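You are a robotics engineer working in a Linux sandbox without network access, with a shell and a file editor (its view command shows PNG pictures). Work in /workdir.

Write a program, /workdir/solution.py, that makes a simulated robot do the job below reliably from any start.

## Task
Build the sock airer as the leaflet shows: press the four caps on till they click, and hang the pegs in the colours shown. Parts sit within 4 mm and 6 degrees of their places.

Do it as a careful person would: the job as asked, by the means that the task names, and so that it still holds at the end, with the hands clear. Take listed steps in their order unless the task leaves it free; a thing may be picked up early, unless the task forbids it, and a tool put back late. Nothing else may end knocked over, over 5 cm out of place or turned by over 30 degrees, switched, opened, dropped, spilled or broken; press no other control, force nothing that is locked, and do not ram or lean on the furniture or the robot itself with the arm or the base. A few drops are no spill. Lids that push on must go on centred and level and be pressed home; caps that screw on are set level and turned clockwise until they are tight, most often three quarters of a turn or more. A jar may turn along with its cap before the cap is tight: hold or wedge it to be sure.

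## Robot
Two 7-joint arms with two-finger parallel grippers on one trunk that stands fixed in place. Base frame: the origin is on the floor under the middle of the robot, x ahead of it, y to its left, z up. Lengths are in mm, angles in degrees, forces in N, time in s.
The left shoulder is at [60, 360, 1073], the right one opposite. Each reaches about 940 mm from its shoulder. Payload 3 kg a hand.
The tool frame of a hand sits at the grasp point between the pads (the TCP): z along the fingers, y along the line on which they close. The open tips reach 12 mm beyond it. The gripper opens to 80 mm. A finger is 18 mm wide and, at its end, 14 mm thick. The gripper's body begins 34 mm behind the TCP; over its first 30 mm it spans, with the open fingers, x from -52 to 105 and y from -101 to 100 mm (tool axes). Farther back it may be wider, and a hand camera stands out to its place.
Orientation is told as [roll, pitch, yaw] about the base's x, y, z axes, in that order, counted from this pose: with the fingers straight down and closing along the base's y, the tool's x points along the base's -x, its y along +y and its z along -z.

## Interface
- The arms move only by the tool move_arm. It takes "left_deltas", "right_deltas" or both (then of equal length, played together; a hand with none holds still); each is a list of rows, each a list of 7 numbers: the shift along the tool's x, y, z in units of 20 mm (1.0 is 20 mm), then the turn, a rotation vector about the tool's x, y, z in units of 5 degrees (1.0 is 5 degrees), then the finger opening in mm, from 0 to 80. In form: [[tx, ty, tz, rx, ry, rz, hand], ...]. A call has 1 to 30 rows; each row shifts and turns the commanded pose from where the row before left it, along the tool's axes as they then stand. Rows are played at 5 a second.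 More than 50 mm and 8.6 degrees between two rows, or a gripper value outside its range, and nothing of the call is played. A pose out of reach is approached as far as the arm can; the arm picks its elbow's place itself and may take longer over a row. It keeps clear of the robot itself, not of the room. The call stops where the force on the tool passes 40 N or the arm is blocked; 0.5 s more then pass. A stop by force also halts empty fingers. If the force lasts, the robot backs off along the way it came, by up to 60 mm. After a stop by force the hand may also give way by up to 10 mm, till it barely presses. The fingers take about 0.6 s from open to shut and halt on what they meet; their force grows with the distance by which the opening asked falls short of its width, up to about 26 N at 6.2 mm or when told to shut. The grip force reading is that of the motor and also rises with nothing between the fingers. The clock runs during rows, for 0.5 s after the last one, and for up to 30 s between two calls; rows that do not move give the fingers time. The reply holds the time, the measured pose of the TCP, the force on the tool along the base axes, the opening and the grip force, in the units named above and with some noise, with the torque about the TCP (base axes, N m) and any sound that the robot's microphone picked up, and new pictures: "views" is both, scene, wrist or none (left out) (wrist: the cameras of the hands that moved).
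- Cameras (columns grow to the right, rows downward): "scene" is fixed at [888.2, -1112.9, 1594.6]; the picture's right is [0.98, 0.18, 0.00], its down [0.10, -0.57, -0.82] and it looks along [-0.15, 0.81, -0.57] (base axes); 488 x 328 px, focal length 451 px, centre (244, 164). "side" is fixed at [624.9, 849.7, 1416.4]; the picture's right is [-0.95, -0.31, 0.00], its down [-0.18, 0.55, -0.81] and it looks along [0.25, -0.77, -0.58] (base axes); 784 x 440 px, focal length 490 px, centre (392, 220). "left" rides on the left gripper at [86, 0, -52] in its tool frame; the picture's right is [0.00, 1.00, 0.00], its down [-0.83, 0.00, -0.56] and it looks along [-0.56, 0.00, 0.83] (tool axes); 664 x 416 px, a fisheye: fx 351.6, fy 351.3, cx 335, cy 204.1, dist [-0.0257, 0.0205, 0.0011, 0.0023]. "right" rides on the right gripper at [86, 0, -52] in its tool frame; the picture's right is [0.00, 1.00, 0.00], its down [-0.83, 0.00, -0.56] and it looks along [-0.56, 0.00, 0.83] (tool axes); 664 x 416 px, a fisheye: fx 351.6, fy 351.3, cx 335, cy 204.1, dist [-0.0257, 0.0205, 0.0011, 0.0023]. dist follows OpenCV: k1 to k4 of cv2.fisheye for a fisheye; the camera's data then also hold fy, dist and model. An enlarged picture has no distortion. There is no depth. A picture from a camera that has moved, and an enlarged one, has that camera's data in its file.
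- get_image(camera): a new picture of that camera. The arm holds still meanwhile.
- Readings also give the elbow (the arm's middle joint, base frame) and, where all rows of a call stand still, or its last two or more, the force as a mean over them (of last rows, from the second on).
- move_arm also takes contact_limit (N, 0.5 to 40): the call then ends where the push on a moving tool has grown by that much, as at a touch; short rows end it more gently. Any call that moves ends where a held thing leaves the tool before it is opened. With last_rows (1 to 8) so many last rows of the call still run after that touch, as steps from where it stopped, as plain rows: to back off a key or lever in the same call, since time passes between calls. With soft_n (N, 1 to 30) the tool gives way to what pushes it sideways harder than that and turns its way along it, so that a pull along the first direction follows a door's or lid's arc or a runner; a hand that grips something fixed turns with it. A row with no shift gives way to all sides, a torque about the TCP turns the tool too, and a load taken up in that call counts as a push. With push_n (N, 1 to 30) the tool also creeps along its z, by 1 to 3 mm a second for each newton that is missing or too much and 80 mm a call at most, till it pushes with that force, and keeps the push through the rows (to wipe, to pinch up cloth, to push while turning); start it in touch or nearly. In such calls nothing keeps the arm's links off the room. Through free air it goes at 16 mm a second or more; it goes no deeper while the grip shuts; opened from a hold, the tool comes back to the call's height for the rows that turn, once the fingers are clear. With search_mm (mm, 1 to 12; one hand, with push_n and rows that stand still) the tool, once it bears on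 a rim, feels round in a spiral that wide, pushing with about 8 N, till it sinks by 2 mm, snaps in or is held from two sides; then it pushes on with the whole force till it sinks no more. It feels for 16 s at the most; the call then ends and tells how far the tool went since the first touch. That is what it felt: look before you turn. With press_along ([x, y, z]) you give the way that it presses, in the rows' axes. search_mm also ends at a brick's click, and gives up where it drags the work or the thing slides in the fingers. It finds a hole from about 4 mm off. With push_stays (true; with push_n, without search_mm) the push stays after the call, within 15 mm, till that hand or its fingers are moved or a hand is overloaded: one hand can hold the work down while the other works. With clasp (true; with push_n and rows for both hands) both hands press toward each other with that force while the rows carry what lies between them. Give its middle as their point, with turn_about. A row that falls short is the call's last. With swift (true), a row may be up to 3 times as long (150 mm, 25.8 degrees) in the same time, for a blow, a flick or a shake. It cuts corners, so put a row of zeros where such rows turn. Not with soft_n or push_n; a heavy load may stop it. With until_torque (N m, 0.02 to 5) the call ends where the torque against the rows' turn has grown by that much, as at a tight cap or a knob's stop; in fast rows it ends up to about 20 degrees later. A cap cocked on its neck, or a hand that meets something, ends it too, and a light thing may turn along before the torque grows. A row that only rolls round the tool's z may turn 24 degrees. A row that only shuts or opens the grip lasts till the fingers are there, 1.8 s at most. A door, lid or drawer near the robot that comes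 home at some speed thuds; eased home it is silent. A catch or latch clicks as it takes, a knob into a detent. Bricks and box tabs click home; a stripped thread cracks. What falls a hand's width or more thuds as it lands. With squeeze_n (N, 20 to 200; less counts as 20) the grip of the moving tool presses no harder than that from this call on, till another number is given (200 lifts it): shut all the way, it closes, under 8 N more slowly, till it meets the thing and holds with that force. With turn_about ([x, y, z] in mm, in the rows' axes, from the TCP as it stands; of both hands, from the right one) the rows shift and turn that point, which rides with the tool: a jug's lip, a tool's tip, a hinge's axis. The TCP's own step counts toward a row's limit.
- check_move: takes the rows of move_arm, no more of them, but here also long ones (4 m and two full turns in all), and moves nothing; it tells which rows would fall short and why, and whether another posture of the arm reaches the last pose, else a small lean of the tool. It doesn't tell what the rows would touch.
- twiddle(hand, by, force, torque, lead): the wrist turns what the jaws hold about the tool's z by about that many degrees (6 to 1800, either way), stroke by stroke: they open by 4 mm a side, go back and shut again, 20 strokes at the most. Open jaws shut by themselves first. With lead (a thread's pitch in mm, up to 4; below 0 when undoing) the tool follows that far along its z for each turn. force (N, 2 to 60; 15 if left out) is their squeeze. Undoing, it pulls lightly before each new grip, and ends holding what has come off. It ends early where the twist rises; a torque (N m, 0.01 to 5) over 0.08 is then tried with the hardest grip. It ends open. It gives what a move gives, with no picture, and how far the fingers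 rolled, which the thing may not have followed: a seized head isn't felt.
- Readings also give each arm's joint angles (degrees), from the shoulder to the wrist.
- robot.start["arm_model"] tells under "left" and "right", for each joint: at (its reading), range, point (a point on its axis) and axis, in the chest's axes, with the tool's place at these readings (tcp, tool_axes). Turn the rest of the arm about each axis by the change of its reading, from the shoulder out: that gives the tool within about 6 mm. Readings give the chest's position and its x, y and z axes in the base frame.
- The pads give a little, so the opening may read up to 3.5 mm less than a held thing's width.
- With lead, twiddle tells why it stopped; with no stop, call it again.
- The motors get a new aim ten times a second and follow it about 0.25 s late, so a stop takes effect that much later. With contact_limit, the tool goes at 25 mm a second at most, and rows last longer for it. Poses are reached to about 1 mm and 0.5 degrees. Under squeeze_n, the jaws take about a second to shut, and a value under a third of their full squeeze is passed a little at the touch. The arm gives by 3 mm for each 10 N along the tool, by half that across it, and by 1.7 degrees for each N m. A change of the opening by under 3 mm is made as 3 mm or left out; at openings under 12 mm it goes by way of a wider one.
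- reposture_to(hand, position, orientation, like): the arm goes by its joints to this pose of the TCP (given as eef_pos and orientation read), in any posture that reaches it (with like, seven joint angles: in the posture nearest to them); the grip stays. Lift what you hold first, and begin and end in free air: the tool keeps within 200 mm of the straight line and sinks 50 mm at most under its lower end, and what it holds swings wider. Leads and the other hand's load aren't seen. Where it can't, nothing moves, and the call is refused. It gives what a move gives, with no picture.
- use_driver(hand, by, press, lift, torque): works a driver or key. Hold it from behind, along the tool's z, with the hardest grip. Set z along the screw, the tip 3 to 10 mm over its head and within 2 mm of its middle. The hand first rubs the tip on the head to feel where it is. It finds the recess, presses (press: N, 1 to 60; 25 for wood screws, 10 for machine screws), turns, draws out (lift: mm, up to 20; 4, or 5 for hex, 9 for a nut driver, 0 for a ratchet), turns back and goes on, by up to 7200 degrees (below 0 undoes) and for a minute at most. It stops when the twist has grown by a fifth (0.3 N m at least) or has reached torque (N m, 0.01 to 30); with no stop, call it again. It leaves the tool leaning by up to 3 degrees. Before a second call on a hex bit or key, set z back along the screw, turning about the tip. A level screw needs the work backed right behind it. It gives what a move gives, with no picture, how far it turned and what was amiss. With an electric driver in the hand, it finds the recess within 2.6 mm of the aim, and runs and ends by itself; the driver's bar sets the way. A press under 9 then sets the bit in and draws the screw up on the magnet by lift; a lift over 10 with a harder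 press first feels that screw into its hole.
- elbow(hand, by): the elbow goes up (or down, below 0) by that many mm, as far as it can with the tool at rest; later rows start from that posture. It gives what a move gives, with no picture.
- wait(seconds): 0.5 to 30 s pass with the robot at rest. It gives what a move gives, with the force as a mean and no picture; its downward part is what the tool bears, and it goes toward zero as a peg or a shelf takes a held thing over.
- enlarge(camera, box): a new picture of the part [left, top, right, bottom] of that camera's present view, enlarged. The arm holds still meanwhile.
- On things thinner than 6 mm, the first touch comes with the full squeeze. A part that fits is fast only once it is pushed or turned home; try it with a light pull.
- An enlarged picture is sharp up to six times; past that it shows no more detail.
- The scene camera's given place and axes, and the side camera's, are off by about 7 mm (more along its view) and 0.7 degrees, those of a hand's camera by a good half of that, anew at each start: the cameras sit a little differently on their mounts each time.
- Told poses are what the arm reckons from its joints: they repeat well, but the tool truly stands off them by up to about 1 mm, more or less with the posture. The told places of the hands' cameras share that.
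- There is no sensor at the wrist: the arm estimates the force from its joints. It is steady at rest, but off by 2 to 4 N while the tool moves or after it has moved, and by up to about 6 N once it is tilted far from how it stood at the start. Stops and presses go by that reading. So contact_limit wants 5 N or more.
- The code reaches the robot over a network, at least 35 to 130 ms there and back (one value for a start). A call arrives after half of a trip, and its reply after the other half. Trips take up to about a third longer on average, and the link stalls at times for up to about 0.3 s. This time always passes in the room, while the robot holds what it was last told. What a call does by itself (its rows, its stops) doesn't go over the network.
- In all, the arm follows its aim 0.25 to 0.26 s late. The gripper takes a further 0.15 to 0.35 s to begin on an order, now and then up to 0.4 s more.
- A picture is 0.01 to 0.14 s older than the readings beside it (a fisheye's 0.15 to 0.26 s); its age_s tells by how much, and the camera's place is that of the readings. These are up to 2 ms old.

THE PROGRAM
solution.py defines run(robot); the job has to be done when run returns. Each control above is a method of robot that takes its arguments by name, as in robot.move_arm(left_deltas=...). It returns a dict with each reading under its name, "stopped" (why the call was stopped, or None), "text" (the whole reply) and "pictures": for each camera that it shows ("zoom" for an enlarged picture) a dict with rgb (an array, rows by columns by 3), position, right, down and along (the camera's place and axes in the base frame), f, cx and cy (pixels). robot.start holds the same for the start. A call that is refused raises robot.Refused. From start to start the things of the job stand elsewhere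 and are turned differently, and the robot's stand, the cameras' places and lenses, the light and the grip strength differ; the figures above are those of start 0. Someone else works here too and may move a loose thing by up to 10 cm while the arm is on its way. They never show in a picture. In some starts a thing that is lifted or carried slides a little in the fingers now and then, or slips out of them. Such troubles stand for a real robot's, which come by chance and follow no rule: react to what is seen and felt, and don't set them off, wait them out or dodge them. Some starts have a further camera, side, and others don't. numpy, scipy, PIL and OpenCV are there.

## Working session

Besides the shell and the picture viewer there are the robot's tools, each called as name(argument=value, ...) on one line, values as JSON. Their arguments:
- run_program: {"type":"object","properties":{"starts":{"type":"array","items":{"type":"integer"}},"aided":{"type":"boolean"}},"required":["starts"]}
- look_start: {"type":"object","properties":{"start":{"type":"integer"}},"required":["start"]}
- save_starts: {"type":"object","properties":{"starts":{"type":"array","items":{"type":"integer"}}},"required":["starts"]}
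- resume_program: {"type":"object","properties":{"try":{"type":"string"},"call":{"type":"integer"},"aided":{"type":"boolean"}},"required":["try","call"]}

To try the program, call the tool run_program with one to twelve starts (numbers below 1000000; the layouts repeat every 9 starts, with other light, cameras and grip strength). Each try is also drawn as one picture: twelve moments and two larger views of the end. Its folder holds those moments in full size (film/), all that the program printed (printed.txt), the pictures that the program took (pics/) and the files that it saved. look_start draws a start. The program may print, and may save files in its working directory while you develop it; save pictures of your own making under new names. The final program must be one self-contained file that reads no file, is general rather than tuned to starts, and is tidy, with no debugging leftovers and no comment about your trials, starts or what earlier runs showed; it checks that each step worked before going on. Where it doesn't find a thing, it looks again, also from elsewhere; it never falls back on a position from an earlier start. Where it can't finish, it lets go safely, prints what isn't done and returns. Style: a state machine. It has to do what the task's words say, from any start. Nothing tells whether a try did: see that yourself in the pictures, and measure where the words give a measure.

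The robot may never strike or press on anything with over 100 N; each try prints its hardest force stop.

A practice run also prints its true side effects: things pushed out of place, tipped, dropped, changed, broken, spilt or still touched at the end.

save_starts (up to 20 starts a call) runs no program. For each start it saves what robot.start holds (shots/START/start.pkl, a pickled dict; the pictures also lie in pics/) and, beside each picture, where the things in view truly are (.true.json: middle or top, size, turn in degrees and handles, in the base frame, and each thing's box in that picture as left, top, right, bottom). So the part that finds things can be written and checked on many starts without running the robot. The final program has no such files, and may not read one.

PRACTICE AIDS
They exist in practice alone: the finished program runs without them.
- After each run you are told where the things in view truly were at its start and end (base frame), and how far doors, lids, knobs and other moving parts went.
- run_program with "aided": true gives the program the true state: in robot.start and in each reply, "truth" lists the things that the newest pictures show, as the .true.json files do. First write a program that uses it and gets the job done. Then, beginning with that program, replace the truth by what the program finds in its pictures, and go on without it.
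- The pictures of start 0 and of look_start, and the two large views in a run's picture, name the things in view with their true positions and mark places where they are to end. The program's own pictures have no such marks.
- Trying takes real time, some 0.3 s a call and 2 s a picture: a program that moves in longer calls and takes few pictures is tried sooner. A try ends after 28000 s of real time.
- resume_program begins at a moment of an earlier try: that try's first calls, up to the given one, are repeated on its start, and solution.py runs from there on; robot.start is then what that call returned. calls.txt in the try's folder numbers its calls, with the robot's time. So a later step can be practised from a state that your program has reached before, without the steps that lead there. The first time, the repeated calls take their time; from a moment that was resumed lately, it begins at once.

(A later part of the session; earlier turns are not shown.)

View /workdir/view/a.png

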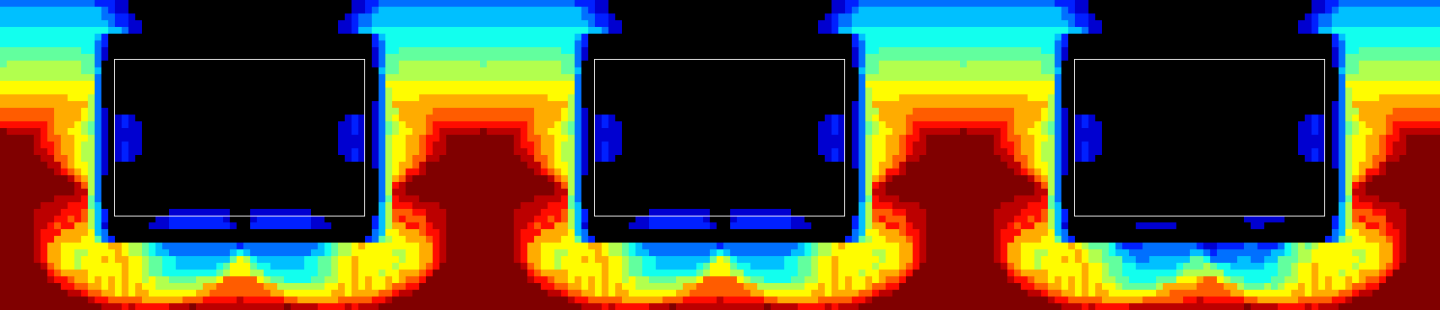

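```bash
cd /workdir; ls; wc -l src/*.py dev/*.py; cat src/a_geometry.py src/b_kinematics.py src/c_shapes.py
```

```text
dev
pics
runs
shots
solution.py
src
src_ctx4
start0
view
   148 src/a_geometry.py
   123 src/b_kinematics.py
   210 src/c_shapes.py
   218 src/d_vision.py
   176 src/e_arm.py
   269 src/f_finding.py
   129 src/g_scene.py
   424 src/h_planning.py
   393 src/i_builder.py
    54 dev/cal1.py
    55 dev/cal2.py
    27 dev/col.py
    33 dev/d1.py
   139 dev/dbg.py
    12 dev/dm.py
    24 dev/e1.py
    27 dev/e2.py
    38 dev/e3.py
    44 dev/e4.py
    19 dev/e5.py
    12 dev/e6.py
     5 dev/ed.py
    20 dev/f1.py
    26 dev/f2.py
     9 dev/f3.py
    27 dev/kfit.py
    11 dev/lay.py
     7 dev/ld.py
    29 dev/m1.py
    20 dev/m2.py
    32 dev/m3.py
    52 dev/m4.py
     8 dev/mk.py
    19 dev/mklay.py
    24 dev/mklay2.py
    42 dev/mock.py
    12 dev/mont.py
     7 dev/multi.py
    30 dev/ov.py
    16 dev/p1.py
    10 dev/rf.py
     7 dev/s1.py
    31 dev/s2.py
    16 dev/show.py
    10 dev/st.py
    18 dev/t1.py
     6 dev/t2.py
    28 dev/t3.py
    17 dev/t4.py
    19 dev/t5.py
    14 dev/t6.py
    13 dev/t7.py
     7 dev/t8.py
    24 dev/t9.py
    26 dev/tb.py
    20 dev/vt.py
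    65 dev/xlib.py
     6 dev/z.py
  3307 total
"""Builds the sock airer that the leaflet shows.

The job runs as a state machine (class Builder).  Lengths are in mm, angles in
degrees, poses are 4 x 4 matrices in the robot's base frame.
"""
import itertools
from collections import Counter
from dataclasses import dataclass, field
from enum import Enum, auto

import cv2
import numpy as np
from scipy.spatial.transform import Rotation

# --------------------------------------------------------------------------
# Geometry
# --------------------------------------------------------------------------

X, Y, UP = np.eye(3)
FINGERS_DOWN = np.diag([-1.0, 1.0, -1.0])


class Trouble(Exception):
    """A step did not work out; the state machine looks again and retries."""


def unit(v):
    v = np.asarray(v, float)
    return v / np.maximum(np.linalg.norm(v, axis=-1, keepdims=True), 1e-9)


def turn(axis, degrees):
    return Rotation.from_rotvec(np.radians(degrees) * np.asarray(axis, float)).as_matrix()


def pose_of(position=(0, 0, 0), axes=np.eye(3)):
    pose = np.eye(4)
    pose[:3, :3], pose[:3, 3] = axes, position
    return pose


def flat_pose(x, y, z, yaw):
    return pose_of((x, y, z), turn(UP, yaw))


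def shifted(pose, by):
    pose = np.array(pose, float)
    pose[..., :3, 3] += by
    return pose


def raised(pose, by):
    return shifted(pose, by * UP)


def inverse(pose):
    return pose_of(-pose[:3, :3].T @ pose[:3, 3], pose[:3, :3].T)


def place(pose, points):
    return np.asarray(points, float) @ pose[:3, :3].T + pose[:3, 3]


def heading(vector):
    return np.degrees(np.arctan2(vector[1], vector[0]))


def direction(degrees):
    return turn(UP, degrees) @ X


def wrapped(degrees, period=360.0):
    return (degrees + period / 2) % period - period / 2


def angle_between(a, b):
    return np.degrees(np.arccos(np.clip(unit(a) @ unit(b), -1, 1)))


def apart(a, b):
    """Distance and angle between two poses."""
    angle = Rotation.from_matrix(a[:3, :3].T @ b[:3, :3]).magnitude()
    return np.linalg.norm(a[:3, 3] - b[:3, 3]), np.degrees(angle)


def aligning(a, b):
    """The shortest rotation that takes direction a to direction b."""
    axis = np.cross(a, b)
    if np.linalg.norm(axis) < 1e-6:
        axis = np.cross(a, X if abs(unit(a)[0]) < 0.9 else Y)
    return turn(unit(axis), angle_between(a, b))


def hand_axes(yaw, lean=0.0):
    """Tool axes: straight down, turned by yaw, then leant so that the camera rises."""
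    return turn(UP, yaw) @ turn(Y, lean) @ FINGERS_DOWN


def grid(*ranges):
    return np.array(list(itertools.product(*ranges)), float)


class Boxes:
    """A set of oriented boxes, for clearances and lines of sight."""
    FAR = 110.0

    def __init__(self, items):
        self.poses = np.array([pose for pose, _ in items]).reshape(-1, 4, 4)
        self.halves = np.array([half for _, half in items], float).reshape(-1, 3)
        self.spans = np.einsum("nab,nb->na", np.abs(self.poses[:, :3, :3]), self.halves)

    def distance(self, points):
        """Signed distance from each point to the nearest box, up to FAR."""
        points = np.asarray(points, np.float32)
        flat = points.reshape(-1, 3)
        nearest = np.full(len(flat), self.FAR, np.float32)
        low, high = flat.min(0, initial=1e9) - self.FAR, flat.max(0, initial=-1e9) + self.FAR
        near = np.all((self.poses[:, :3, 3] + self.spans > low) & (self.poses[:, :3, 3] - self.spans < high), axis=1)
        for pose, half in zip(self.poses[near].astype(np.float32), self.halves[near].astype(np.float32)):
            a, b, c = (np.abs((flat - pose[:3, 3]) @ pose[:3, :3]) - half).T
            outside = np.sqrt(np.maximum(a, 0) ** 2 + np.maximum(b, 0) ** 2 + np.maximum(c, 0) ** 2)
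            nearest = np.minimum(nearest, outside + np.minimum(np.maximum(np.maximum(a, b), c), 0))
        return nearest.reshape(points.shape[:-1])

    def first_hit(self, eye, rays, margin=0.0):
        """How far each ray runs from the eye before it meets a box."""
        nearest = np.full(len(rays), 1e4)
        for pose, half in zip(self.poses, self.halves + margin):
            start, ray = (eye - pose[:3, 3]) @ pose[:3, :3], rays @ pose[:3, :3] + 1e-12
            a, b = (-half - start) / ray, (half - start) / ray
            enter, leave = np.minimum(a, b).max(1), np.maximum(a, b).min(1)
            nearest = np.where((enter < leave) & (leave > 0), np.minimum(enter, nearest), nearest)
        return nearest

    def hide(self, eye, points, margin=0.0):
        """Which points have a box between them and the eye."""
        return self.first_hit(eye, unit(points - eye), margin) < np.linalg.norm(points - eye, axis=1) - 1.5 * margin


def box(xs, ys, zs):
    """An axis-parallel box as (pose, half sizes)."""
    spans = np.array([xs, ys, zs], float)
    return pose_of(spans.mean(1)), np.abs(spans[:, 1] - spans[:, 0]) / 2


def placed_boxes(pose, items):
    return [(pose @ local, half) for local, half in items]


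# --------------------------------------------------------------------------
# The arm's kinematics and bulk
# --------------------------------------------------------------------------

TIP = 12.1            # how far the finger tips reach beyond the TCP
FINGER_HALF = 9.0     # half of a finger's width
REST_POSTURE = np.array([0.0, 30.0, 0.0, 120.0, 0.0, 40.0, 0.0])
ELBOW_BEND = 46.0     # least bend of the elbow; straighter, the arm sticks


def balls(points, radius):
    return np.c_[points, np.full(len(points), radius)]


def finger_balls(opening):
    tips = grid((-7, 0, 7), (2, 7, 12.4), (10.1, 4, -3))
    shanks = grid((-6, 6), (5, 16), (-14,)), grid((-6, 6), (8, 22), (-27,))
    one = np.vstack([balls(tips, 2), balls(shanks[0], 5), balls(shanks[1], 6)])
    one[:, 1] += opening / 2
    return np.vstack([one, one * (1, -1, 1, 1)])


PALM_BALLS = np.vstack([
    balls(grid((-9, 9), np.linspace(-88, 88, 9), (-48,)), 14),
    balls(grid((0,), np.linspace(-72, 72, 5), (-78,)), 32),
    balls(grid((-38,), (-14, 14), (-58, -78, -98)), 15),
    [(92, 0, -62, 21), (70, 0, -82, 11), (50, 0, -96, 11)],
    balls(grid((0,), (0,), (-130, -170, -210, -245)), 52),
    balls(grid((0,), (-60, 60), (-122,)), 30)])


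def hand_boxes(opening):
    """What the hand hides from its own camera, in the tool frame."""
    items = [box((-32, 32), (-102, 102), (-105, -38)), box((-18, 18), (-102, 102), (-40, -33))]
    for side in (1, -1):
        inner = opening / 2
        items.append(box((-9.5, 9.5), (side * inner, side * (inner + 14.5)), (-10, 9.5)))
        items.append(box((-11, 11), (side * (inner + 6), side * (inner + 28)), (-36, -6)))
    return items


class Kinematics:
    """Forward and inverse kinematics of one arm, for many poses at a time."""

    def __init__(self, model, chest, inward):
        self.at = np.array(model["at"], float)
        self.low, self.high = np.array(model["range"], float).T
        self.points = place(chest, model["point"])
        self.axes = unit(np.array(model["axis"]) @ chest[:3, :3].T)
        axes = Rotation.from_matrix(np.array(model["tool_axes"]).T).as_matrix()
        self.tool = chest @ pose_of(model["tcp"], axes)
        self.shoulder = self.points[0]
        self.link_balls = self._link_balls(inward)

    def _link_balls(self, inward):
        """Balls round the forearm and wrist; the forearm's strut lies on the inner side."""
        wrist, back = self.points[5], unit(self.points[3] - self.points[5])
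        along = self.axes[4] * np.sign(self.axes[4] @ back)
        strut = self.axes[5] * np.sign(self.axes[5] @ self.axes[3]) * inward
        spots = [(0, -5, 58), (0, 35, 58), (0, 75, 55), (55, 85, 42), (110, 80, 40), (165, 55, 52),
                 (215, 10, 62), (280, 0, 62), (345, 0, 62)]
        items = [(*(wrist + a * along + b * strut), r) for a, b, r in spots]
        return np.array(items + [(*(self.points[3] + b * strut), 68) for b in (-50, 50)])

    def links(self, joints):
        """The motion of each link from the model's posture: (7, n, 4, 4)."""
        motion, result = np.broadcast_to(np.eye(4), (len(joints), 4, 4)), []
        for point, axis, angle in zip(self.points, self.axes, np.radians(joints - self.at).T):
            cross = np.cross(np.eye(3), axis)
            step = np.tile(np.eye(4), (len(joints), 1, 1))
            step[:, :3, :3] += (np.sin(angle)[:, None, None] * cross
                                + (1 - np.cos(angle))[:, None, None] * (cross @ cross))
            step[:, :3, 3] = point - step[:, :3, :3] @ point
            motion = motion @ step
            result.append(motion)
        return np.array(result)

    def _linearised(self, joints, poses):
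        links = self.links(joints)
        tool = links[-1] @ self.tool
        axes = np.einsum("jnab,jb->nja", links[:, :, :3, :3], self.axes)
        points = np.einsum("jnab,jb->nja", links[:, :, :3, :3], self.points)
        points += links[:, :, :3, 3].transpose(1, 0, 2)
        jacobian = np.concatenate([np.cross(axes, tool[:, None, :3, 3] - points) / 400, axes], 2)
        turns = Rotation.from_matrix(poses[:, :3, :3] @ tool[:, :3, :3].transpose(0, 2, 1)).as_rotvec()
        return jacobian.transpose(0, 2, 1), np.c_[(poses[:, :3, 3] - tool[:, :3, 3]) / 400, turns]

    def first_guess(self, poses):
        joints = np.tile(self.at, (len(poses), 1))
        joints[:, :6] = (0, 35, 0, 95, 0, 50)
        offset = poses[:, :3, 3] - self.shoulder
        joints[:, 0] = np.degrees(np.arctan2(offset[:, 1], offset[:, 0])) * np.sign(self.axes[0][2])
        links = self.links(joints)
        change = (links[-1] @ self.tool)[:, :3, :3].transpose(0, 2, 1) @ poses[:, :3, :3]
        roll = np.degrees(np.arctan2(change[:, 1, 0] - change[:, 0, 1], change[:, 0, 0] + change[:, 1, 1]))
        middle = (self.low[6] + self.high[6]) / 2
        roll *= np.sign(self.axes[6] @ self.tool[:3, 2])
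        joints[:, 6] = middle + wrapped(joints[:, 6] + roll - middle)
        return joints

    def solve(self, poses, guess=None, rounds=30):
        """The postures that the arm would take at these poses, and their margins in degrees."""
        poses = np.asarray(poses)
        joints = self.first_guess(poses) if guess is None else np.array(guess, float)
        for _ in range(rounds):
            jacobian, error = self._linearised(joints, poses)
            pull = -0.4 * np.radians(joints - REST_POSTURE)
            rest = error - np.einsum("nab,nb->na", jacobian, pull)
            gram = jacobian @ jacobian.transpose(0, 2, 1) + 1e-4 * np.eye(6)
            step = pull + np.einsum("nab,na->nb", jacobian, np.linalg.solve(gram, rest[..., None])[..., 0])
            joints += np.degrees(step / np.maximum(1, np.abs(step).max(1, keepdims=True) / 0.35))
            joints[:, 3] = np.maximum(joints[:, 3], ELBOW_BEND - 10)
        margins = np.minimum(joints - self.low, self.high - joints).min(1) - 8
        margins = np.minimum(margins, joints[:, 3] - ELBOW_BEND)
        missed = np.linalg.norm(self._linearised(joints, poses)[1], axis=1) > 0.02
        return joints, np.where(missed, -90.0, margins)

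    def arm_balls(self, joints):
        """Centres of the forearm's balls in these postures: (n, balls, 3)."""
        forearm = self.links(joints)[4]
        return self.link_balls[:, :3] @ forearm[:, :3, :3].transpose(0, 2, 1) + forearm[:, None, :3, 3]


# --------------------------------------------------------------------------
# The parts of the kit
# --------------------------------------------------------------------------

TABLE = 740.0
TRAY_HALF = np.array([95.8, 151.0])
TRAY_FLOOR, TRAY_RIM, SOCKET_TOP = 6.0, 16.6, 35.8
SOCKET_X, SOCKET_Y, SOCKET_HALF, MOUTH_HALF = 73.0, 128.0, 11.4, 8.3
LEG_SHOULDER, LEG_LENGTH = 174.0, 212.0
SLAT = 12.0           # thickness of rails and bars
PEG_HOLES = (75.0, 25.0, -25.0, -75.0)
PEG_NECK, PEG_LENGTH, PEG_IN_BLOCK = 68.0, 84.0, 4.0
CAP_HEIGHT = 19.5
BLOCK_HEIGHT, BLOCK_MARGIN = 32.0, 28.0
LEAFLET_HEIGHT = 270.0
ROWS = {"far": SOCKET_X, "near": -SOCKET_X}
SIDES = {"right": -SOCKET_Y, "left": SOCKET_Y}

# Colours as log(R/G) and log(B/G) less those of the table, and how far they may stray.
COLOURS = {
    "table": (0.0, 0.0, 0.10), "teal": (-1.05, 0.21, 0.62), "white": (-0.20, 0.20, 0.15),
    "grey": (-0.27, 0.28, 0.17), "wood": (0.03, -0.15, 0.11), "red": (0.90, 0.10, 0.42),
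    "yellow": (0.03, -1.05, 0.55), "purple": (0.17, 0.85, 0.36), "blue": (-0.58, 0.73, 0.36)}
PEG_COLOURS = ("red", "yellow", "purple", "blue")


def ring(radius, z, centre=(0, 0), count=32):
    angles = np.linspace(0, 2 * np.pi, count, endpoint=False)
    return np.c_[centre[0] + radius * np.cos(angles), centre[1] + radius * np.sin(angles), np.full(count, z)]


def lathe(*profile):
    return np.vstack([ring(radius, z) for radius, z in profile])


def rounded(half_x, half_y, radius, z):
    """The corners of a rectangle with rounded corners, counter-clockwise."""
    arcs = []
    for quarter, (sx, sy) in enumerate(((1, 1), (-1, 1), (-1, -1), (1, -1))):
        angles = np.radians(90 * quarter + np.linspace(0, 90, 5))
        arcs.append(np.c_[sx * (half_x - radius) + radius * np.cos(angles),
                          sy * (half_y - radius) + radius * np.sin(angles), np.full(5, z)])
    return np.vstack(arcs)


def along_loop(corners, spacing):
    """Evenly spaced points on a closed line, and its tangents there."""
    loop = np.vstack([corners, corners[:1]])
    steps = np.diff(loop, axis=0)
    run = np.r_[0, np.cumsum(np.linalg.norm(steps, axis=1))]
    at = np.arange(spacing / 2, run[-1], spacing)
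    index = np.searchsorted(run, at) - 1
    return loop[index] + unit(steps[index]) * (at - run[index])[:, None], unit(steps[index])


def face_edges(loops):
    """Edge points of a flat face, as rows of point, way out of the face, and face normal."""
    rows = []
    for corners, spacing, is_hole, normal in loops:
        points, tangents = along_loop(corners, spacing)
        out = np.cross(tangents, UP) * (-1 if is_hole else 1)
        rows.append(np.c_[points, out, np.tile(normal, (len(points), 1))])
    return np.vstack(rows)


@dataclass
class Shape:
    """What a part looks like and how much room it takes, in its own frame."""
    solids: list                 # convex pieces, for the outline
    boxes: list                  # for clearances and lines of sight
    creases: np.ndarray = field(default_factory=lambda: np.zeros((0, 9)))
    axis: int = 2                # the long axis, or the axis of a round part
    width: float = 0.0           # across the fingers

    def __post_init__(self):
        self.corners = np.vstack(self.solids or [self.creases[:, :3]])
        self.centre = (self.corners.min(0) + self.corners.max(0)) / 2
        skins = [place(pose, grid(*[np.linspace(-h, h, max(2, int(h / 7) + 1)) for h in half]))
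                 for pose, half in self.boxes]
        self.skin = np.vstack(skins or [self.corners])
        self.length = np.ptp(self.corners[:, self.axis])
        self.core = self.centre + np.outer(np.linspace(-0.45, 0.45, 19), self.length * np.eye(3)[self.axis])


def tiles(corners, along_x, along_y):
    """Cuts a slab into pieces, which stay convex in a fisheye's picture."""
    xs, ys = (np.linspace(corners[:, k].min(), corners[:, k].max(), n + 1) for k, n in enumerate((along_x, along_y)))
    return [np.unique(np.clip(corners, (xs[i], ys[j], -1e3), (xs[i + 1], ys[j + 1], 1e3)), axis=0)
            for i in range(along_x) for j in range(along_y)]


def slat_shape(half_length, half_width, holes):
    loops = []
    for side in (1, -1):
        z = side * SLAT / 2
        loops.append((rounded(half_length, half_width, 6, z), 4.0, False, side * UP))
        loops += [(ring(radius, z, (x, 0)), 1.3, True, side * UP) for x, radius in holes]
    body = np.vstack([rounded(half_length, half_width, 6, z) for z in (-SLAT / 2, SLAT / 2)])
    bulk = box((-half_length, half_length), (-half_width, half_width), (-SLAT / 2, SLAT / 2))
    return Shape(tiles(body, 5, 1), [bulk], face_edges(loops), axis=0, width=2 * half_width)


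def socket_edges():
    """The edges round a socket's top, and those at the foot of the chamfer in its mouth."""
    rows = []
    for out in map(direction, (0, 90, 180, 270)):
        across = np.linspace(-0.9, 0.9, 14)[:, None] * np.cross(UP, out)
        rows.append(np.c_[SOCKET_HALF * (out + across) + SOCKET_TOP * UP, np.tile((*-UP, *out), (14, 1))])
        rows.append(np.c_[MOUTH_HALF * (out + across) + (SOCKET_TOP - 1.7) * UP,
                          np.tile((*-out, *unit(UP - out)), (14, 1))])
    return np.vstack(rows)


def base_shape():
    hx, hy = TRAY_HALF
    levels = ((3.5, 0.0), (2.6, 2.0), (0.0, TRAY_RIM - 1.2), (1.0, TRAY_RIM))
    tray = np.vstack([rounded(hx - inset, hy - inset, 11 - inset, z) for inset, z in levels])
    solids, creases = tiles(tray, 3, 5), []
    boxes = [box((-hx, hx), (-hy, hy), (0, TRAY_FLOOR))]
    for side in (1, -1):
        boxes.append(box((side * (hx - 3), side * hx), (-hy, hy), (0, TRAY_RIM)))
        boxes.append(box((-hx, hx), (side * (hy - 3), side * hy), (0, TRAY_RIM)))
    for x, y in grid((SOCKET_X, -SOCKET_X), (SOCKET_Y, -SOCKET_Y)):
        xs, ys = (x - SOCKET_HALF, x + SOCKET_HALF), (y - SOCKET_HALF, y + SOCKET_HALF)
        solids.append(grid(xs, ys, (TRAY_FLOOR, SOCKET_TOP)))
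        boxes.append(box(xs, ys, (0, SOCKET_TOP)))
        creases.append(socket_edges() + np.r_[x, y, np.zeros(7)])
    return Shape(solids, boxes, np.vstack(creases), axis=1)


def leg_shape():
    def square(half, *heights):
        return grid((-half, half), (-half, half), heights)
    solids = [np.vstack([square(6, 0), square(8, 3, 60)]), square(8, 60, 120), square(8, 120, LEG_SHOULDER),
              lathe((5, LEG_SHOULDER), (5, LEG_LENGTH - 6), (1.9, LEG_LENGTH))]
    boxes = [box((-8, 8), (-8, 8), (0, LEG_SHOULDER)), box((-5, 5), (-5, 5), (LEG_SHOULDER, LEG_LENGTH))]
    return Shape(solids, boxes, width=16.0)


def peg_shape(sunk=0.0):
    tip = ((5.9, sunk),) if sunk else ((3.2, 0), (5, 4), (5.9, 9))
    solids = [lathe(*tip, (5.9, PEG_NECK)),
              lathe((8.8, PEG_NECK), (10, PEG_NECK + 2), (10, PEG_LENGTH - 4.6), (7, PEG_LENGTH))]
    boxes = [box((-5.5, 5.5), (-5.5, 5.5), (0, PEG_NECK)), box((-9.5, 9.5), (-9.5, 9.5), (PEG_NECK, PEG_LENGTH))]
    return Shape(solids, boxes, width=20.0)


def cap_shape():
    solid = lathe((9.9, 0), (9.9, CAP_HEIGHT - 4.2), (8.6, CAP_HEIGHT - 1.7), (6.7, CAP_HEIGHT))
    return Shape([solid], [box((-9.5, 9.5), (-9.5, 9.5), (0, CAP_HEIGHT))], width=20.0)


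def finger_shape(opening):
    """The edges of the black pads and grey fingers; the way out leads to the darker side."""
    edges = (((9, 9.45, -4.7), (9, 9.45, 8.3), -Y), ((9, 14.25, -4.7), (9, 14.25, 8.3), Y),
             ((9, 2.5, 9.3), (9, 8.4, 9.3), -UP), ((9, 10.4, 9.3), (9, 13.2, 9.3), UP),
             ((-9, 3, -5.6), (-9, 7.5, -5.6), UP), ((9, 16.7, -7.55), (9, 24.7, -20.05), (0, 0.84, 0.54)))
    rows = []
    for start, end, out in edges:
        points = np.linspace(start, end, int(np.linalg.norm(np.subtract(end, start)) / 0.7))
        rows.append(np.c_[points + opening / 2 * Y, np.tile((*out, *X), (len(points), 1))])
    rows = np.vstack(rows)
    return Shape([], [], np.vstack([rows, rows * np.tile((1, -1, 1), 3)]))


SHAPES = {
    "base": base_shape(), "leg": leg_shape(), "peg": peg_shape(), "cap": cap_shape(),
    "rail": slat_shape(86, 11, [(SOCKET_X, 5.7), (-SOCKET_X, 5.7)]),
    "bar": slat_shape(141, 13, [(SOCKET_Y, 5.5), (-SOCKET_Y, 5.5)] + [(x, 6.4) for x in PEG_HOLES])}
PEG_ABOVE_BLOCK = peg_shape(BLOCK_HEIGHT - PEG_IN_BLOCK)
KIT_COLOURS = {"base": "teal", "leg": "white", "rail": "grey", "bar": "wood", "cap": "teal"}


# How a part can rest on a level surface: its pose above that surface.
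ON_ITS_SIDE = turn(Y, -90)
RESTING = {
    "base": [np.eye(4)], "rail": [pose_of(SLAT / 2 * UP)], "bar": [pose_of(SLAT / 2 * UP)],
    "leg": [pose_of((LEG_LENGTH / 2, 0, 8), ON_ITS_SIDE)],
    "cap": [np.eye(4), pose_of((CAP_HEIGHT / 2, 0, 10), ON_ITS_SIDE), pose_of(CAP_HEIGHT * UP, turn(Y, 180))],
    "peg": [pose_of(PEG_IN_BLOCK * UP), pose_of((PEG_LENGTH / 2, 0, 5.5), turn(Y, -86.3))]}
LAID_DOWN = {**RESTING, "cap": RESTING["cap"][:2], "peg": RESTING["peg"][1:]}


@dataclass(eq=False)
class Part:
    kind: str
    colour: str
    pose: np.ndarray
    askew: bool = False      # it has fallen on something, and is not level on the table

    @property
    def shape(self):
        return SHAPES[self.kind]

    @property
    def centre(self):
        return place(self.pose, self.shape.centre)

    @property
    def boxes(self):
        return placed_boxes(self.pose, self.shape.boxes)

    @property
    def skin(self):
        return place(self.pose, self.shape.skin)

    @property
    def upright(self):
        return self.pose[2, 2] > 0.9
```

```bash
cd /workdir; cat src/d_vision.py src/e_arm.py
```

```text
# --------------------------------------------------------------------------
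# Pictures, and fitting shapes to their edges
# --------------------------------------------------------------------------

def tones(rgb):
    """log(R/G), log(B/G) and log brightness: shade changes only the last."""
    logs = np.log(np.maximum(rgb, 0) + 2)
    return np.stack([logs[..., 0] - logs[..., 1], logs[..., 2] - logs[..., 1], logs[..., 1]], -1)


def likeness(tone, colour):
    """Near 1 where the tone (less the table's) has that colour, near 0 elsewhere."""
    red, blue, spread = COLOURS[colour]
    off = np.hypot(tone[..., 0] - red, tone[..., 1] - blue) / spread
    return 1 / (1 + off ** 4)


class Lens:
    """Maps points to pixels for a camera at a pose (x right, y down, z ahead)."""

    def __init__(self, picture, pose):
        self.pose, self.eye = pose, pose[:3, 3]
        self.size = np.array(picture["rgb"].shape[1::-1])
        self.focus = np.array([picture["f"], picture.get("fy", picture["f"])])
        self.centre = np.array([picture["cx"], picture["cy"]]) - 0.5
        self.bend = picture["dist"] if picture.get("model") == "fisheye" else None

    def depth(self, points):
        return (points - self.eye) @ self.pose[:3, 2]

    def pixels(self, points):
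        local = (np.asarray(points, float) - self.eye) @ self.pose[:3, :3]
        if self.bend is None:
            return self.centre + self.focus * local[..., :2] / np.maximum(local[..., 2:], 1.0)
        side = np.linalg.norm(local[..., :2], axis=-1, keepdims=True) + 1e-9
        angle = np.minimum(np.arctan2(side, local[..., 2:]), 1.5)
        angle = angle * (1 + sum(k * angle ** (2 * i + 2) for i, k in enumerate(self.bend)))
        return self.centre + self.focus * local[..., :2] * angle / side

    def rays(self, pixels):
        flat = (np.asarray(pixels, float) - self.centre) / self.focus
        if self.bend is not None:
            bent = np.linalg.norm(flat, axis=-1, keepdims=True) + 1e-9
            angle = bent
            for _ in range(6):
                angle = bent / (1 + sum(k * angle ** (2 * i + 2) for i, k in enumerate(self.bend)))
            flat = flat * np.tan(angle) / bent
        return unit(np.concatenate([flat, np.ones_like(flat[..., :1])], -1) @ self.pose[:3, :3].T)

    def on_level(self, pixels, z):
        rays = self.rays(pixels)
        return self.eye + rays * (z - self.eye[2]) / np.minimum(rays[..., 2:], -1e-6)

    def frames(self, pixels, margin=0.0):
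        return np.all((pixels >= margin) & (pixels <= self.size - 1 - margin), axis=-1)


class View(Lens):
    """A picture with its camera, the table's tone in it, and the hand that is in the way."""

    def __init__(self, picture, pose, table_tone, hand=()):
        super().__init__(picture, pose)
        self.rgb = picture["rgb"].astype(np.float32)
        self.table_tone, self.hand = table_tone, list(hand)

    def sample(self, pixels, image=None):
        pixels = np.asarray(pixels, np.float32)
        rows = pixels.reshape(len(pixels), -1, 2)
        image = self.rgb if image is None else image
        values = cv2.remap(image, rows[..., 0], rows[..., 1], cv2.INTER_LINEAR, borderMode=cv2.BORDER_REPLICATE)
        return values.reshape(pixels.shape[:-1] + image.shape[2:])

    def tone_image(self, blur=1.0):
        return tones(cv2.GaussianBlur(self.rgb, (0, 0), blur)) - self.table_tone.astype(np.float32)


@dataclass
class Fit:
    pose: np.ndarray
    support: float = 0.0     # the share of the visible edge points that lie on an edge
    seen: int = 0            # how many edge points were visible
    ends: float = 0.0        # the support among the points that fix the part along the frame's x

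    def good(self, support=0.55, seen=25):
        return self.support >= support and self.seen >= seen


def outline(view, shape, pose, spacing=4.0):
    """Points of the shape on its outline in this view, and the outward ways in the picture."""
    hulls, points, normals = [], [np.zeros((0, 3))], [np.zeros((0, 2))]
    for solid in shape.solids:
        world = place(pose, solid)
        if view.depth(world).min() < 8:
            continue
        pixels = view.pixels(world)
        order = cv2.convexHull(pixels.astype(np.float32), returnPoints=False)[:, 0]
        if len(order) < 3:
            continue
        loop = np.r_[order, order[:1]]
        steps = np.diff(pixels[loop], axis=0)
        lengths = np.linalg.norm(steps, axis=1) + 1e-9
        run = np.r_[0, np.cumsum(lengths)]
        at = np.arange(spacing / 2, run[-1], max(spacing, run[-1] / 250))
        index = np.searchsorted(run, at) - 1
        share = ((at - run[index]) / lengths[index])[:, None]
        points.append(solid[loop[index]] * (1 - share) + solid[loop[index + 1]] * share)
        out = unit(steps)[:, ::-1] * (1, -1)
        out *= np.sign(np.sum(out * (pixels[order] - pixels[order].mean(0)), axis=1, keepdims=True))
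        normals.append(out[index])
        hulls.append((out, np.sum(out * pixels[order], axis=1)))
    points, normals = np.vstack(points), np.vstack(normals)
    beyond = view.pixels(place(pose, points)) + 1.5 * normals
    free = np.ones(len(points), bool)
    for out, limits in hulls:
        free &= np.any(beyond @ out.T > limits, axis=1)
    return points[free], normals[free]


def edge_points(view, shape, pose, blockers):
    """The shape's visible edge points, their outward ways, and which of them are creases."""
    points, normals = outline(view, shape, pose)
    creases = shape.creases
    at = place(pose, creases[:, :3])
    facing = np.sum(unit(view.eye - at) * (creases[:, 6:] @ pose[:3, :3].T), axis=1) > 0.2
    creases, at = creases[facing], at[facing]
    tangents = np.cross(creases[:, 3:6], creases[:, 6:]) @ pose[:3, :3].T
    across = unit(view.pixels(at + 0.1 * tangents) - view.pixels(at))[:, ::-1] * (1, -1)
    outward = view.pixels(at + 0.1 * creases[:, 3:6] @ pose[:3, :3].T) - view.pixels(at)
    across *= np.sign(np.sum(across * outward, axis=1, keepdims=True))
    is_crease = np.r_[np.zeros(len(points), bool), np.ones(len(creases), bool)]
    points, normals = np.vstack([points, creases[:, :3]]), np.vstack([normals, across])
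    world = place(pose, points)
    visible = view.frames(view.pixels(world), 6) & (view.depth(world) > 8)
    visible[visible] = ~blockers.hide(view.eye, world[visible], 1.0)
    return points[visible], normals[visible], is_crease[visible]


def edge_candidates(view, pixels, normals, is_crease, colour, reach):
    """Along each normal: the places of edges, and how well each suits the part's edge."""
    steps = np.arange(-reach - 6, reach + 7)
    line = pixels[:, None] + steps[:, None] * normals[:, None]
    tangents = (normals[:, ::-1] * (1, -1))[:, None]
    profile = np.mean([view.sample(line + s * tangents) for s in (-2.4, -1.2, 0, 1.2, 2.4)], axis=0)
    smooth = cv2.GaussianBlur(profile, (7, 1), 1.0)
    slope = np.linalg.norm(np.gradient(smooth, axis=1), axis=2)
    means = tones(cv2.blur(profile, (3, 1))) - view.table_tone
    inside, outside = np.roll(means, 3, axis=1), np.roll(means, -3, axis=1)
    darker = np.clip((inside[..., 2] - outside[..., 2]) / 0.3, 0, 1)
    contrast = np.clip(np.linalg.norm(inside - outside, axis=2) / 0.25, 0, 1)
    if colour is None:
        suits = darker
    else:
        own, other = likeness(inside, colour), likeness(outside, colour)
        change = np.clip(own - other, 0, 1)
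        suits = np.where(is_crease[:, None], own * np.maximum(darker, 0.6 * change),
                         np.maximum(change * contrast, 0.3 * own * contrast))
    left, right = np.roll(slope, 1, axis=1), np.roll(slope, -1, axis=1)
    peak = (slope >= left) & (slope > right) & (np.abs(steps) <= reach) & view.frames(line, 3)
    strongest = cv2.dilate(slope, np.ones((1, 9), np.uint8))
    suits = suits * peak * (slope / (strongest + 1e-6)) ** 2 * slope / (slope + 0.02 * smooth.mean(2) + 0.3)
    return steps + 0.5 * (left - right) / np.minimum(left - 2 * slope + right, -1e-6) * peak, suits


def fit_shape(sights, colour, pose, slack, reach=5.0, frame=np.eye(3), pivot=None, blockers=()):
    """Moves a part from its guessed pose till its edges lie on those of the pictures.

    sights are pairs of a view and a shape; slack says how far the part may shift along
    and turn about the axes of frame; reach is how far an edge is sought.
    """
    pivot = place(pose, sights[0][1].centre) if pivot is None else pivot
    slack = np.asarray(slack, float)

    def moved(change):
        axes = Rotation.from_rotvec(frame @ np.radians(change[3:] * slack[3:])).as_matrix()
        return pose_of(pivot + frame @ (change[:3] * slack[:3]) - axes @ pivot, axes) @ pose

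    change, result = np.zeros(6), Fit(pose)
    for span in np.geomspace(reach, 0.7, 7):
        now, rows = moved(change), []
        nudged = [moved(change + 1e-3 * e) for e in np.eye(6)]
        for view, shape in sights:
            points, normals, is_crease = edge_points(view, shape, now, Boxes(view.hand + list(blockers)))
            if not len(points):
                continue
            pixels = view.pixels(place(now, points))
            scale = view.focus[0] / view.depth(place(now, points))
            window = np.maximum(span * scale, 2.5)
            places, suits = edge_candidates(view, pixels, normals, is_crease, colour, int(min(window.max(), 90)))
            best = np.argmax(suits * np.exp(-(places / window[:, None]) ** 2), axis=1)
            pick = np.arange(len(points)), best
            slopes = [np.sum((view.pixels(place(p, points)) - pixels) * normals, axis=1) * 1e3 for p in nudged]
            unit_error = np.maximum(0.25 * span * scale, 0.6)
            rows.append(np.c_[np.c_[np.array(slopes).T, places[pick]] / unit_error[:, None], suits[pick]])
        if sum(len(r) for r in rows) < 8:
            return Fit(pose)
        rows = np.vstack(rows)
        slopes, offsets, suits = rows[:, :6], rows[:, 6], rows[:, 7]
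        step = np.zeros(6)
        for width in (4.0, 2.0, 1.5, 1.0, 1.0):
            weights = suits / (1 + ((offsets - slopes @ step) / width) ** 2) ** 2
            step = np.linalg.solve((slopes.T * weights) @ slopes + np.eye(6), (slopes.T * weights) @ offsets - change)
        change = change + step
        hits = (np.abs(offsets - slopes @ step) < 2.2) & (suits > 0.08)
        result = Fit(moved(change), hits.mean(), len(hits), np.average(hits, weights=slopes[:, 0] ** 4 + 1e-9))
    return result


def coverage(view, shape, pose, colour, blockers=()):
    """How much more of the part's colour lies just within its outline than just beyond it."""
    points, normals, is_crease = edge_points(view, shape, pose, Boxes(view.hand + list(blockers)))
    world, normals = place(pose, points[~is_crease]), normals[~is_crease]
    if len(world) < 5:
        return 0.0
    pixels, step = view.pixels(world), normals * (view.focus[0] / view.depth(world))[:, None]
    inside, outside = (likeness(tones(np.mean([view.sample(pixels + mm * step) for mm in band], axis=0))
                                - view.table_tone, colour) for band in ((-3, -4, -5), (3, 4, 5)))
    return float(np.mean(np.maximum(inside - outside, 0)))

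# --------------------------------------------------------------------------
# Driving an arm
# --------------------------------------------------------------------------

ROW_SHIFT, ROW_TURN, MOST_ROWS = 42.0, 8.0, 30
IN_HAND = (4, 0.4, 4, 0.7, 6, 0.7)      # the freedom of a held part, in the tool's axes
SLIDES = sorted(grid((0, -6, 6), (0, 6), (0, -8, 8, -18, 18)), key=np.linalg.norm)


def between(start, end, share):
    change = Rotation.from_matrix(start[:3, :3].T @ end[:3, :3]).as_rotvec()
    return pose_of(start[:3, 3] + share * (end[:3, 3] - start[:3, 3]),
                   start[:3, :3] @ Rotation.from_rotvec(share * change).as_matrix())


def paced(path, step):
    """Cuts a path into rows of at most that step, which start and end gently."""
    spans = [max(shift / step, angle / ROW_TURN, 1e-6) for shift, angle in map(apart, path, path[1:])]
    run = np.r_[0, np.cumsum(spans)]
    speeds = np.ones(max(1, int(np.ceil(run[-1]))))
    if step > 15:
        speeds = np.r_[0.5, speeds[1:], 0.6, 0.25]
    poses = []
    for at in np.cumsum(speeds) / speeds.sum() * run[-1]:
        k = min(np.searchsorted(run, at), len(spans)) - 1
        poses.append(between(path[k], path[k + 1], (at - run[k]) / spans[k]))
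    return poses


def picture_pose(picture):
    axes = np.c_[picture["right"], picture["down"], picture["along"]]
    return pose_of(picture["position"], Rotation.from_matrix(axes).as_matrix())


class Arm:
    """One arm with its hand and the camera on it."""

    def __init__(self, robot, name):
        self.robot, self.name, self.side = robot, name, 1 if name == "left" else -1
        chest = pose_of(robot.start["chest position"], np.array(robot.start["chest axes"]).T)
        self.kinematics = Kinematics(robot.start["arm_model"][name], chest, -self.side)
        self.clicked = False
        self.read(robot.start)
        self.asked = self.opening
        picture = robot.start["pictures"].get(name) or self.snap()
        self.mount = inverse(self.pose) @ picture_pose(picture)         # the camera, as told
        self.mount_error, self.calibrated = np.eye(4), False
        self.table_tone = np.zeros(3)
        self.load, self.hold = None, None                               # a held part and its place in the hand

    @property
    def parking(self):
        return pose_of((430, self.side * 480, 1080), hand_axes(0))

    @property
    def parked(self):
        return apart(self.pose, self.parking)[0] < 30

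    def read(self, reply):
        name = self.name
        axes = Rotation.from_euler("xyz", reply[name + "_orientation"], degrees=True).as_matrix()
        self.pose = pose_of(reply[name + "_eef_pos"], axes @ FINGERS_DOWN)
        self.joints = np.array(reply[name + "_joint angles"], float)
        self.opening = reply[name + "_grip_width"]
        self.clicked |= any(sound in str(reply.get("heard")) for sound in ("click", "snap"))
        return reply

    def follow(self, path, step=ROW_SHIFT, rest=0, opening=None, **options):
        """Plays a path from the present pose, then sets the fingers and rests; gives the last reply."""
        poses = [self.pose] + paced([self.pose] + list(path), step)
        rows = []
        for before, after in zip(poses, poses[1:]):
            change = inverse(before) @ after
            turning = Rotation.from_matrix(change[:3, :3]).as_rotvec(degrees=True)
            rows.append([*change[:3, 3] / 20, *turning / 5, self.still_row()[6]])
        self.asked = self.asked if opening is None else opening
        return self.play(rows + [self.still_row()] * rest, **options)

    def still_row(self):
        return [0.0] * 6 + [float(np.clip(self.asked, 0, 80))]

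    def play(self, rows, **options):
        for chunk in np.array_split(np.array(rows), -(-len(rows) // MOST_ROWS)):
            reply = self.read(self.robot.move_arm(**{self.name + "_deltas": chunk.tolist()}, **options))
            if reply["stopped"]:
                break
        if self.load:
            self.load.pose = self.pose @ self.hold
        return reply

    def go(self, *path, step=ROW_SHIFT, rest=0, opening=None):
        """A move through free air, which has to arrive."""
        stopped = self.follow(path, step, rest, opening)["stopped"]
        self.check_load()
        shift, angle = apart(self.pose, path[-1])
        if stopped or shift > 20 or angle > 5:
            raise Trouble(f"the {self.name} arm did not arrive: {stopped or 'out of reach'}")

    def settle(self, pose, tolerance=0.5):
        for _ in range(3):
            shift, angle = apart(self.pose, pose)
            if shift < tolerance and angle < tolerance:
                break
            self.go(pose, step=10)

    def feel(self, pose, limit=8.0, step=5.0):
        """Moves slowly till there or till something pushes back; gives the reply."""
        reply = self.follow([pose], step, contact_limit=limit)
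        self.check_load()
        return reply

    def press(self, limits):
        """Presses straight down, harder each time, till something clicks."""
        for limit in limits:
            if not self.clicked:
                self.feel(raised(self.pose, -40), limit, step=1.5)

    def grip(self, opening, rest=1):
        self.asked = opening
        return self.play([self.still_row()] * rest)

    def holds(self, width):
        return width - 4.5 < self.opening < width + 1.5

    def check_load(self):
        if self.load and self.opening < 0.4 * self.load.shape.width:
            raise Trouble(f"the {self.load.kind} has slipped from the {self.name} hand")

    def snap(self):
        return self.robot.get_image(camera=self.name)["pictures"][self.name]

    def view_of(self, picture):
        told = pose_of(place(self.pose, self.mount[:3, 3]), picture_pose(picture)[:3, :3])
        camera = self.pose @ self.mount_error @ inverse(self.pose) @ told
        return View(picture, camera, self.table_tone, placed_boxes(self.pose, hand_boxes(self.opening)))

    def look(self):
        view = self.view_of(self.snap())
        self.check_load()
        return view

    def enlarge(self, corners):
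        reply = self.robot.enlarge(camera=self.name, box=[int(v) for v in corners])
        return self.view_of(reply["pictures"]["zoom"])

    def calibrate(self):
        """Finds how the camera really sits, from pictures of the fingers at two openings."""
        sights = []
        for opening in (30, 80):
            self.grip(opening, rest=3)
            sights.append((View(self.snap(), self.mount, np.zeros(3)), finger_shape(self.opening)))
        frame, eye = self.mount[:3, :3], self.mount[:3, 3]
        fits = [fit_shape(sights, None, pose_of(frame @ guess), (2.5, 2.5, 4, 0.25, 0.25, 0.25), 3, frame, eye)
                for guess in grid((0, -3, 3), (0, -3, 3), (0, -5, 5))]
        best = max(fits, key=lambda fit: fit.support)
        self.calibrated = best.good(0.6)
        if self.calibrated:
            self.mount_error = inverse(best.pose)

    def find_load(self, view, blockers):
        """Sees how the held part really sits between the fingers; small slides are the likelier."""
        load, found = self.load, []
        for dx, dz, swing in SLIDES:
            guess = self.pose @ pose_of((dx, 0, dz), turn(Y, swing)) @ self.hold
            fit = fit_shape([(view, load.shape)], load.colour, guess, IN_HAND, 4, self.pose[:3, :3], self.pose[:3, 3],
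                            blockers)
            shift, angle = apart(fit.pose @ inverse(self.hold), self.pose)
            found.append((fit.support * fit.good(0) - min(0.03 * shift + 0.015 * angle, 0.2), fit))
            if found[-1][0] > 0.8:
                break
        _, best = max(found, key=lambda item: item[0])
        if not best.good(0.45):
            raise Trouble(f"the {load.kind} sits badly in the {self.name} hand")
        load.pose, self.hold = best.pose, inverse(self.pose) @ best.pose
```

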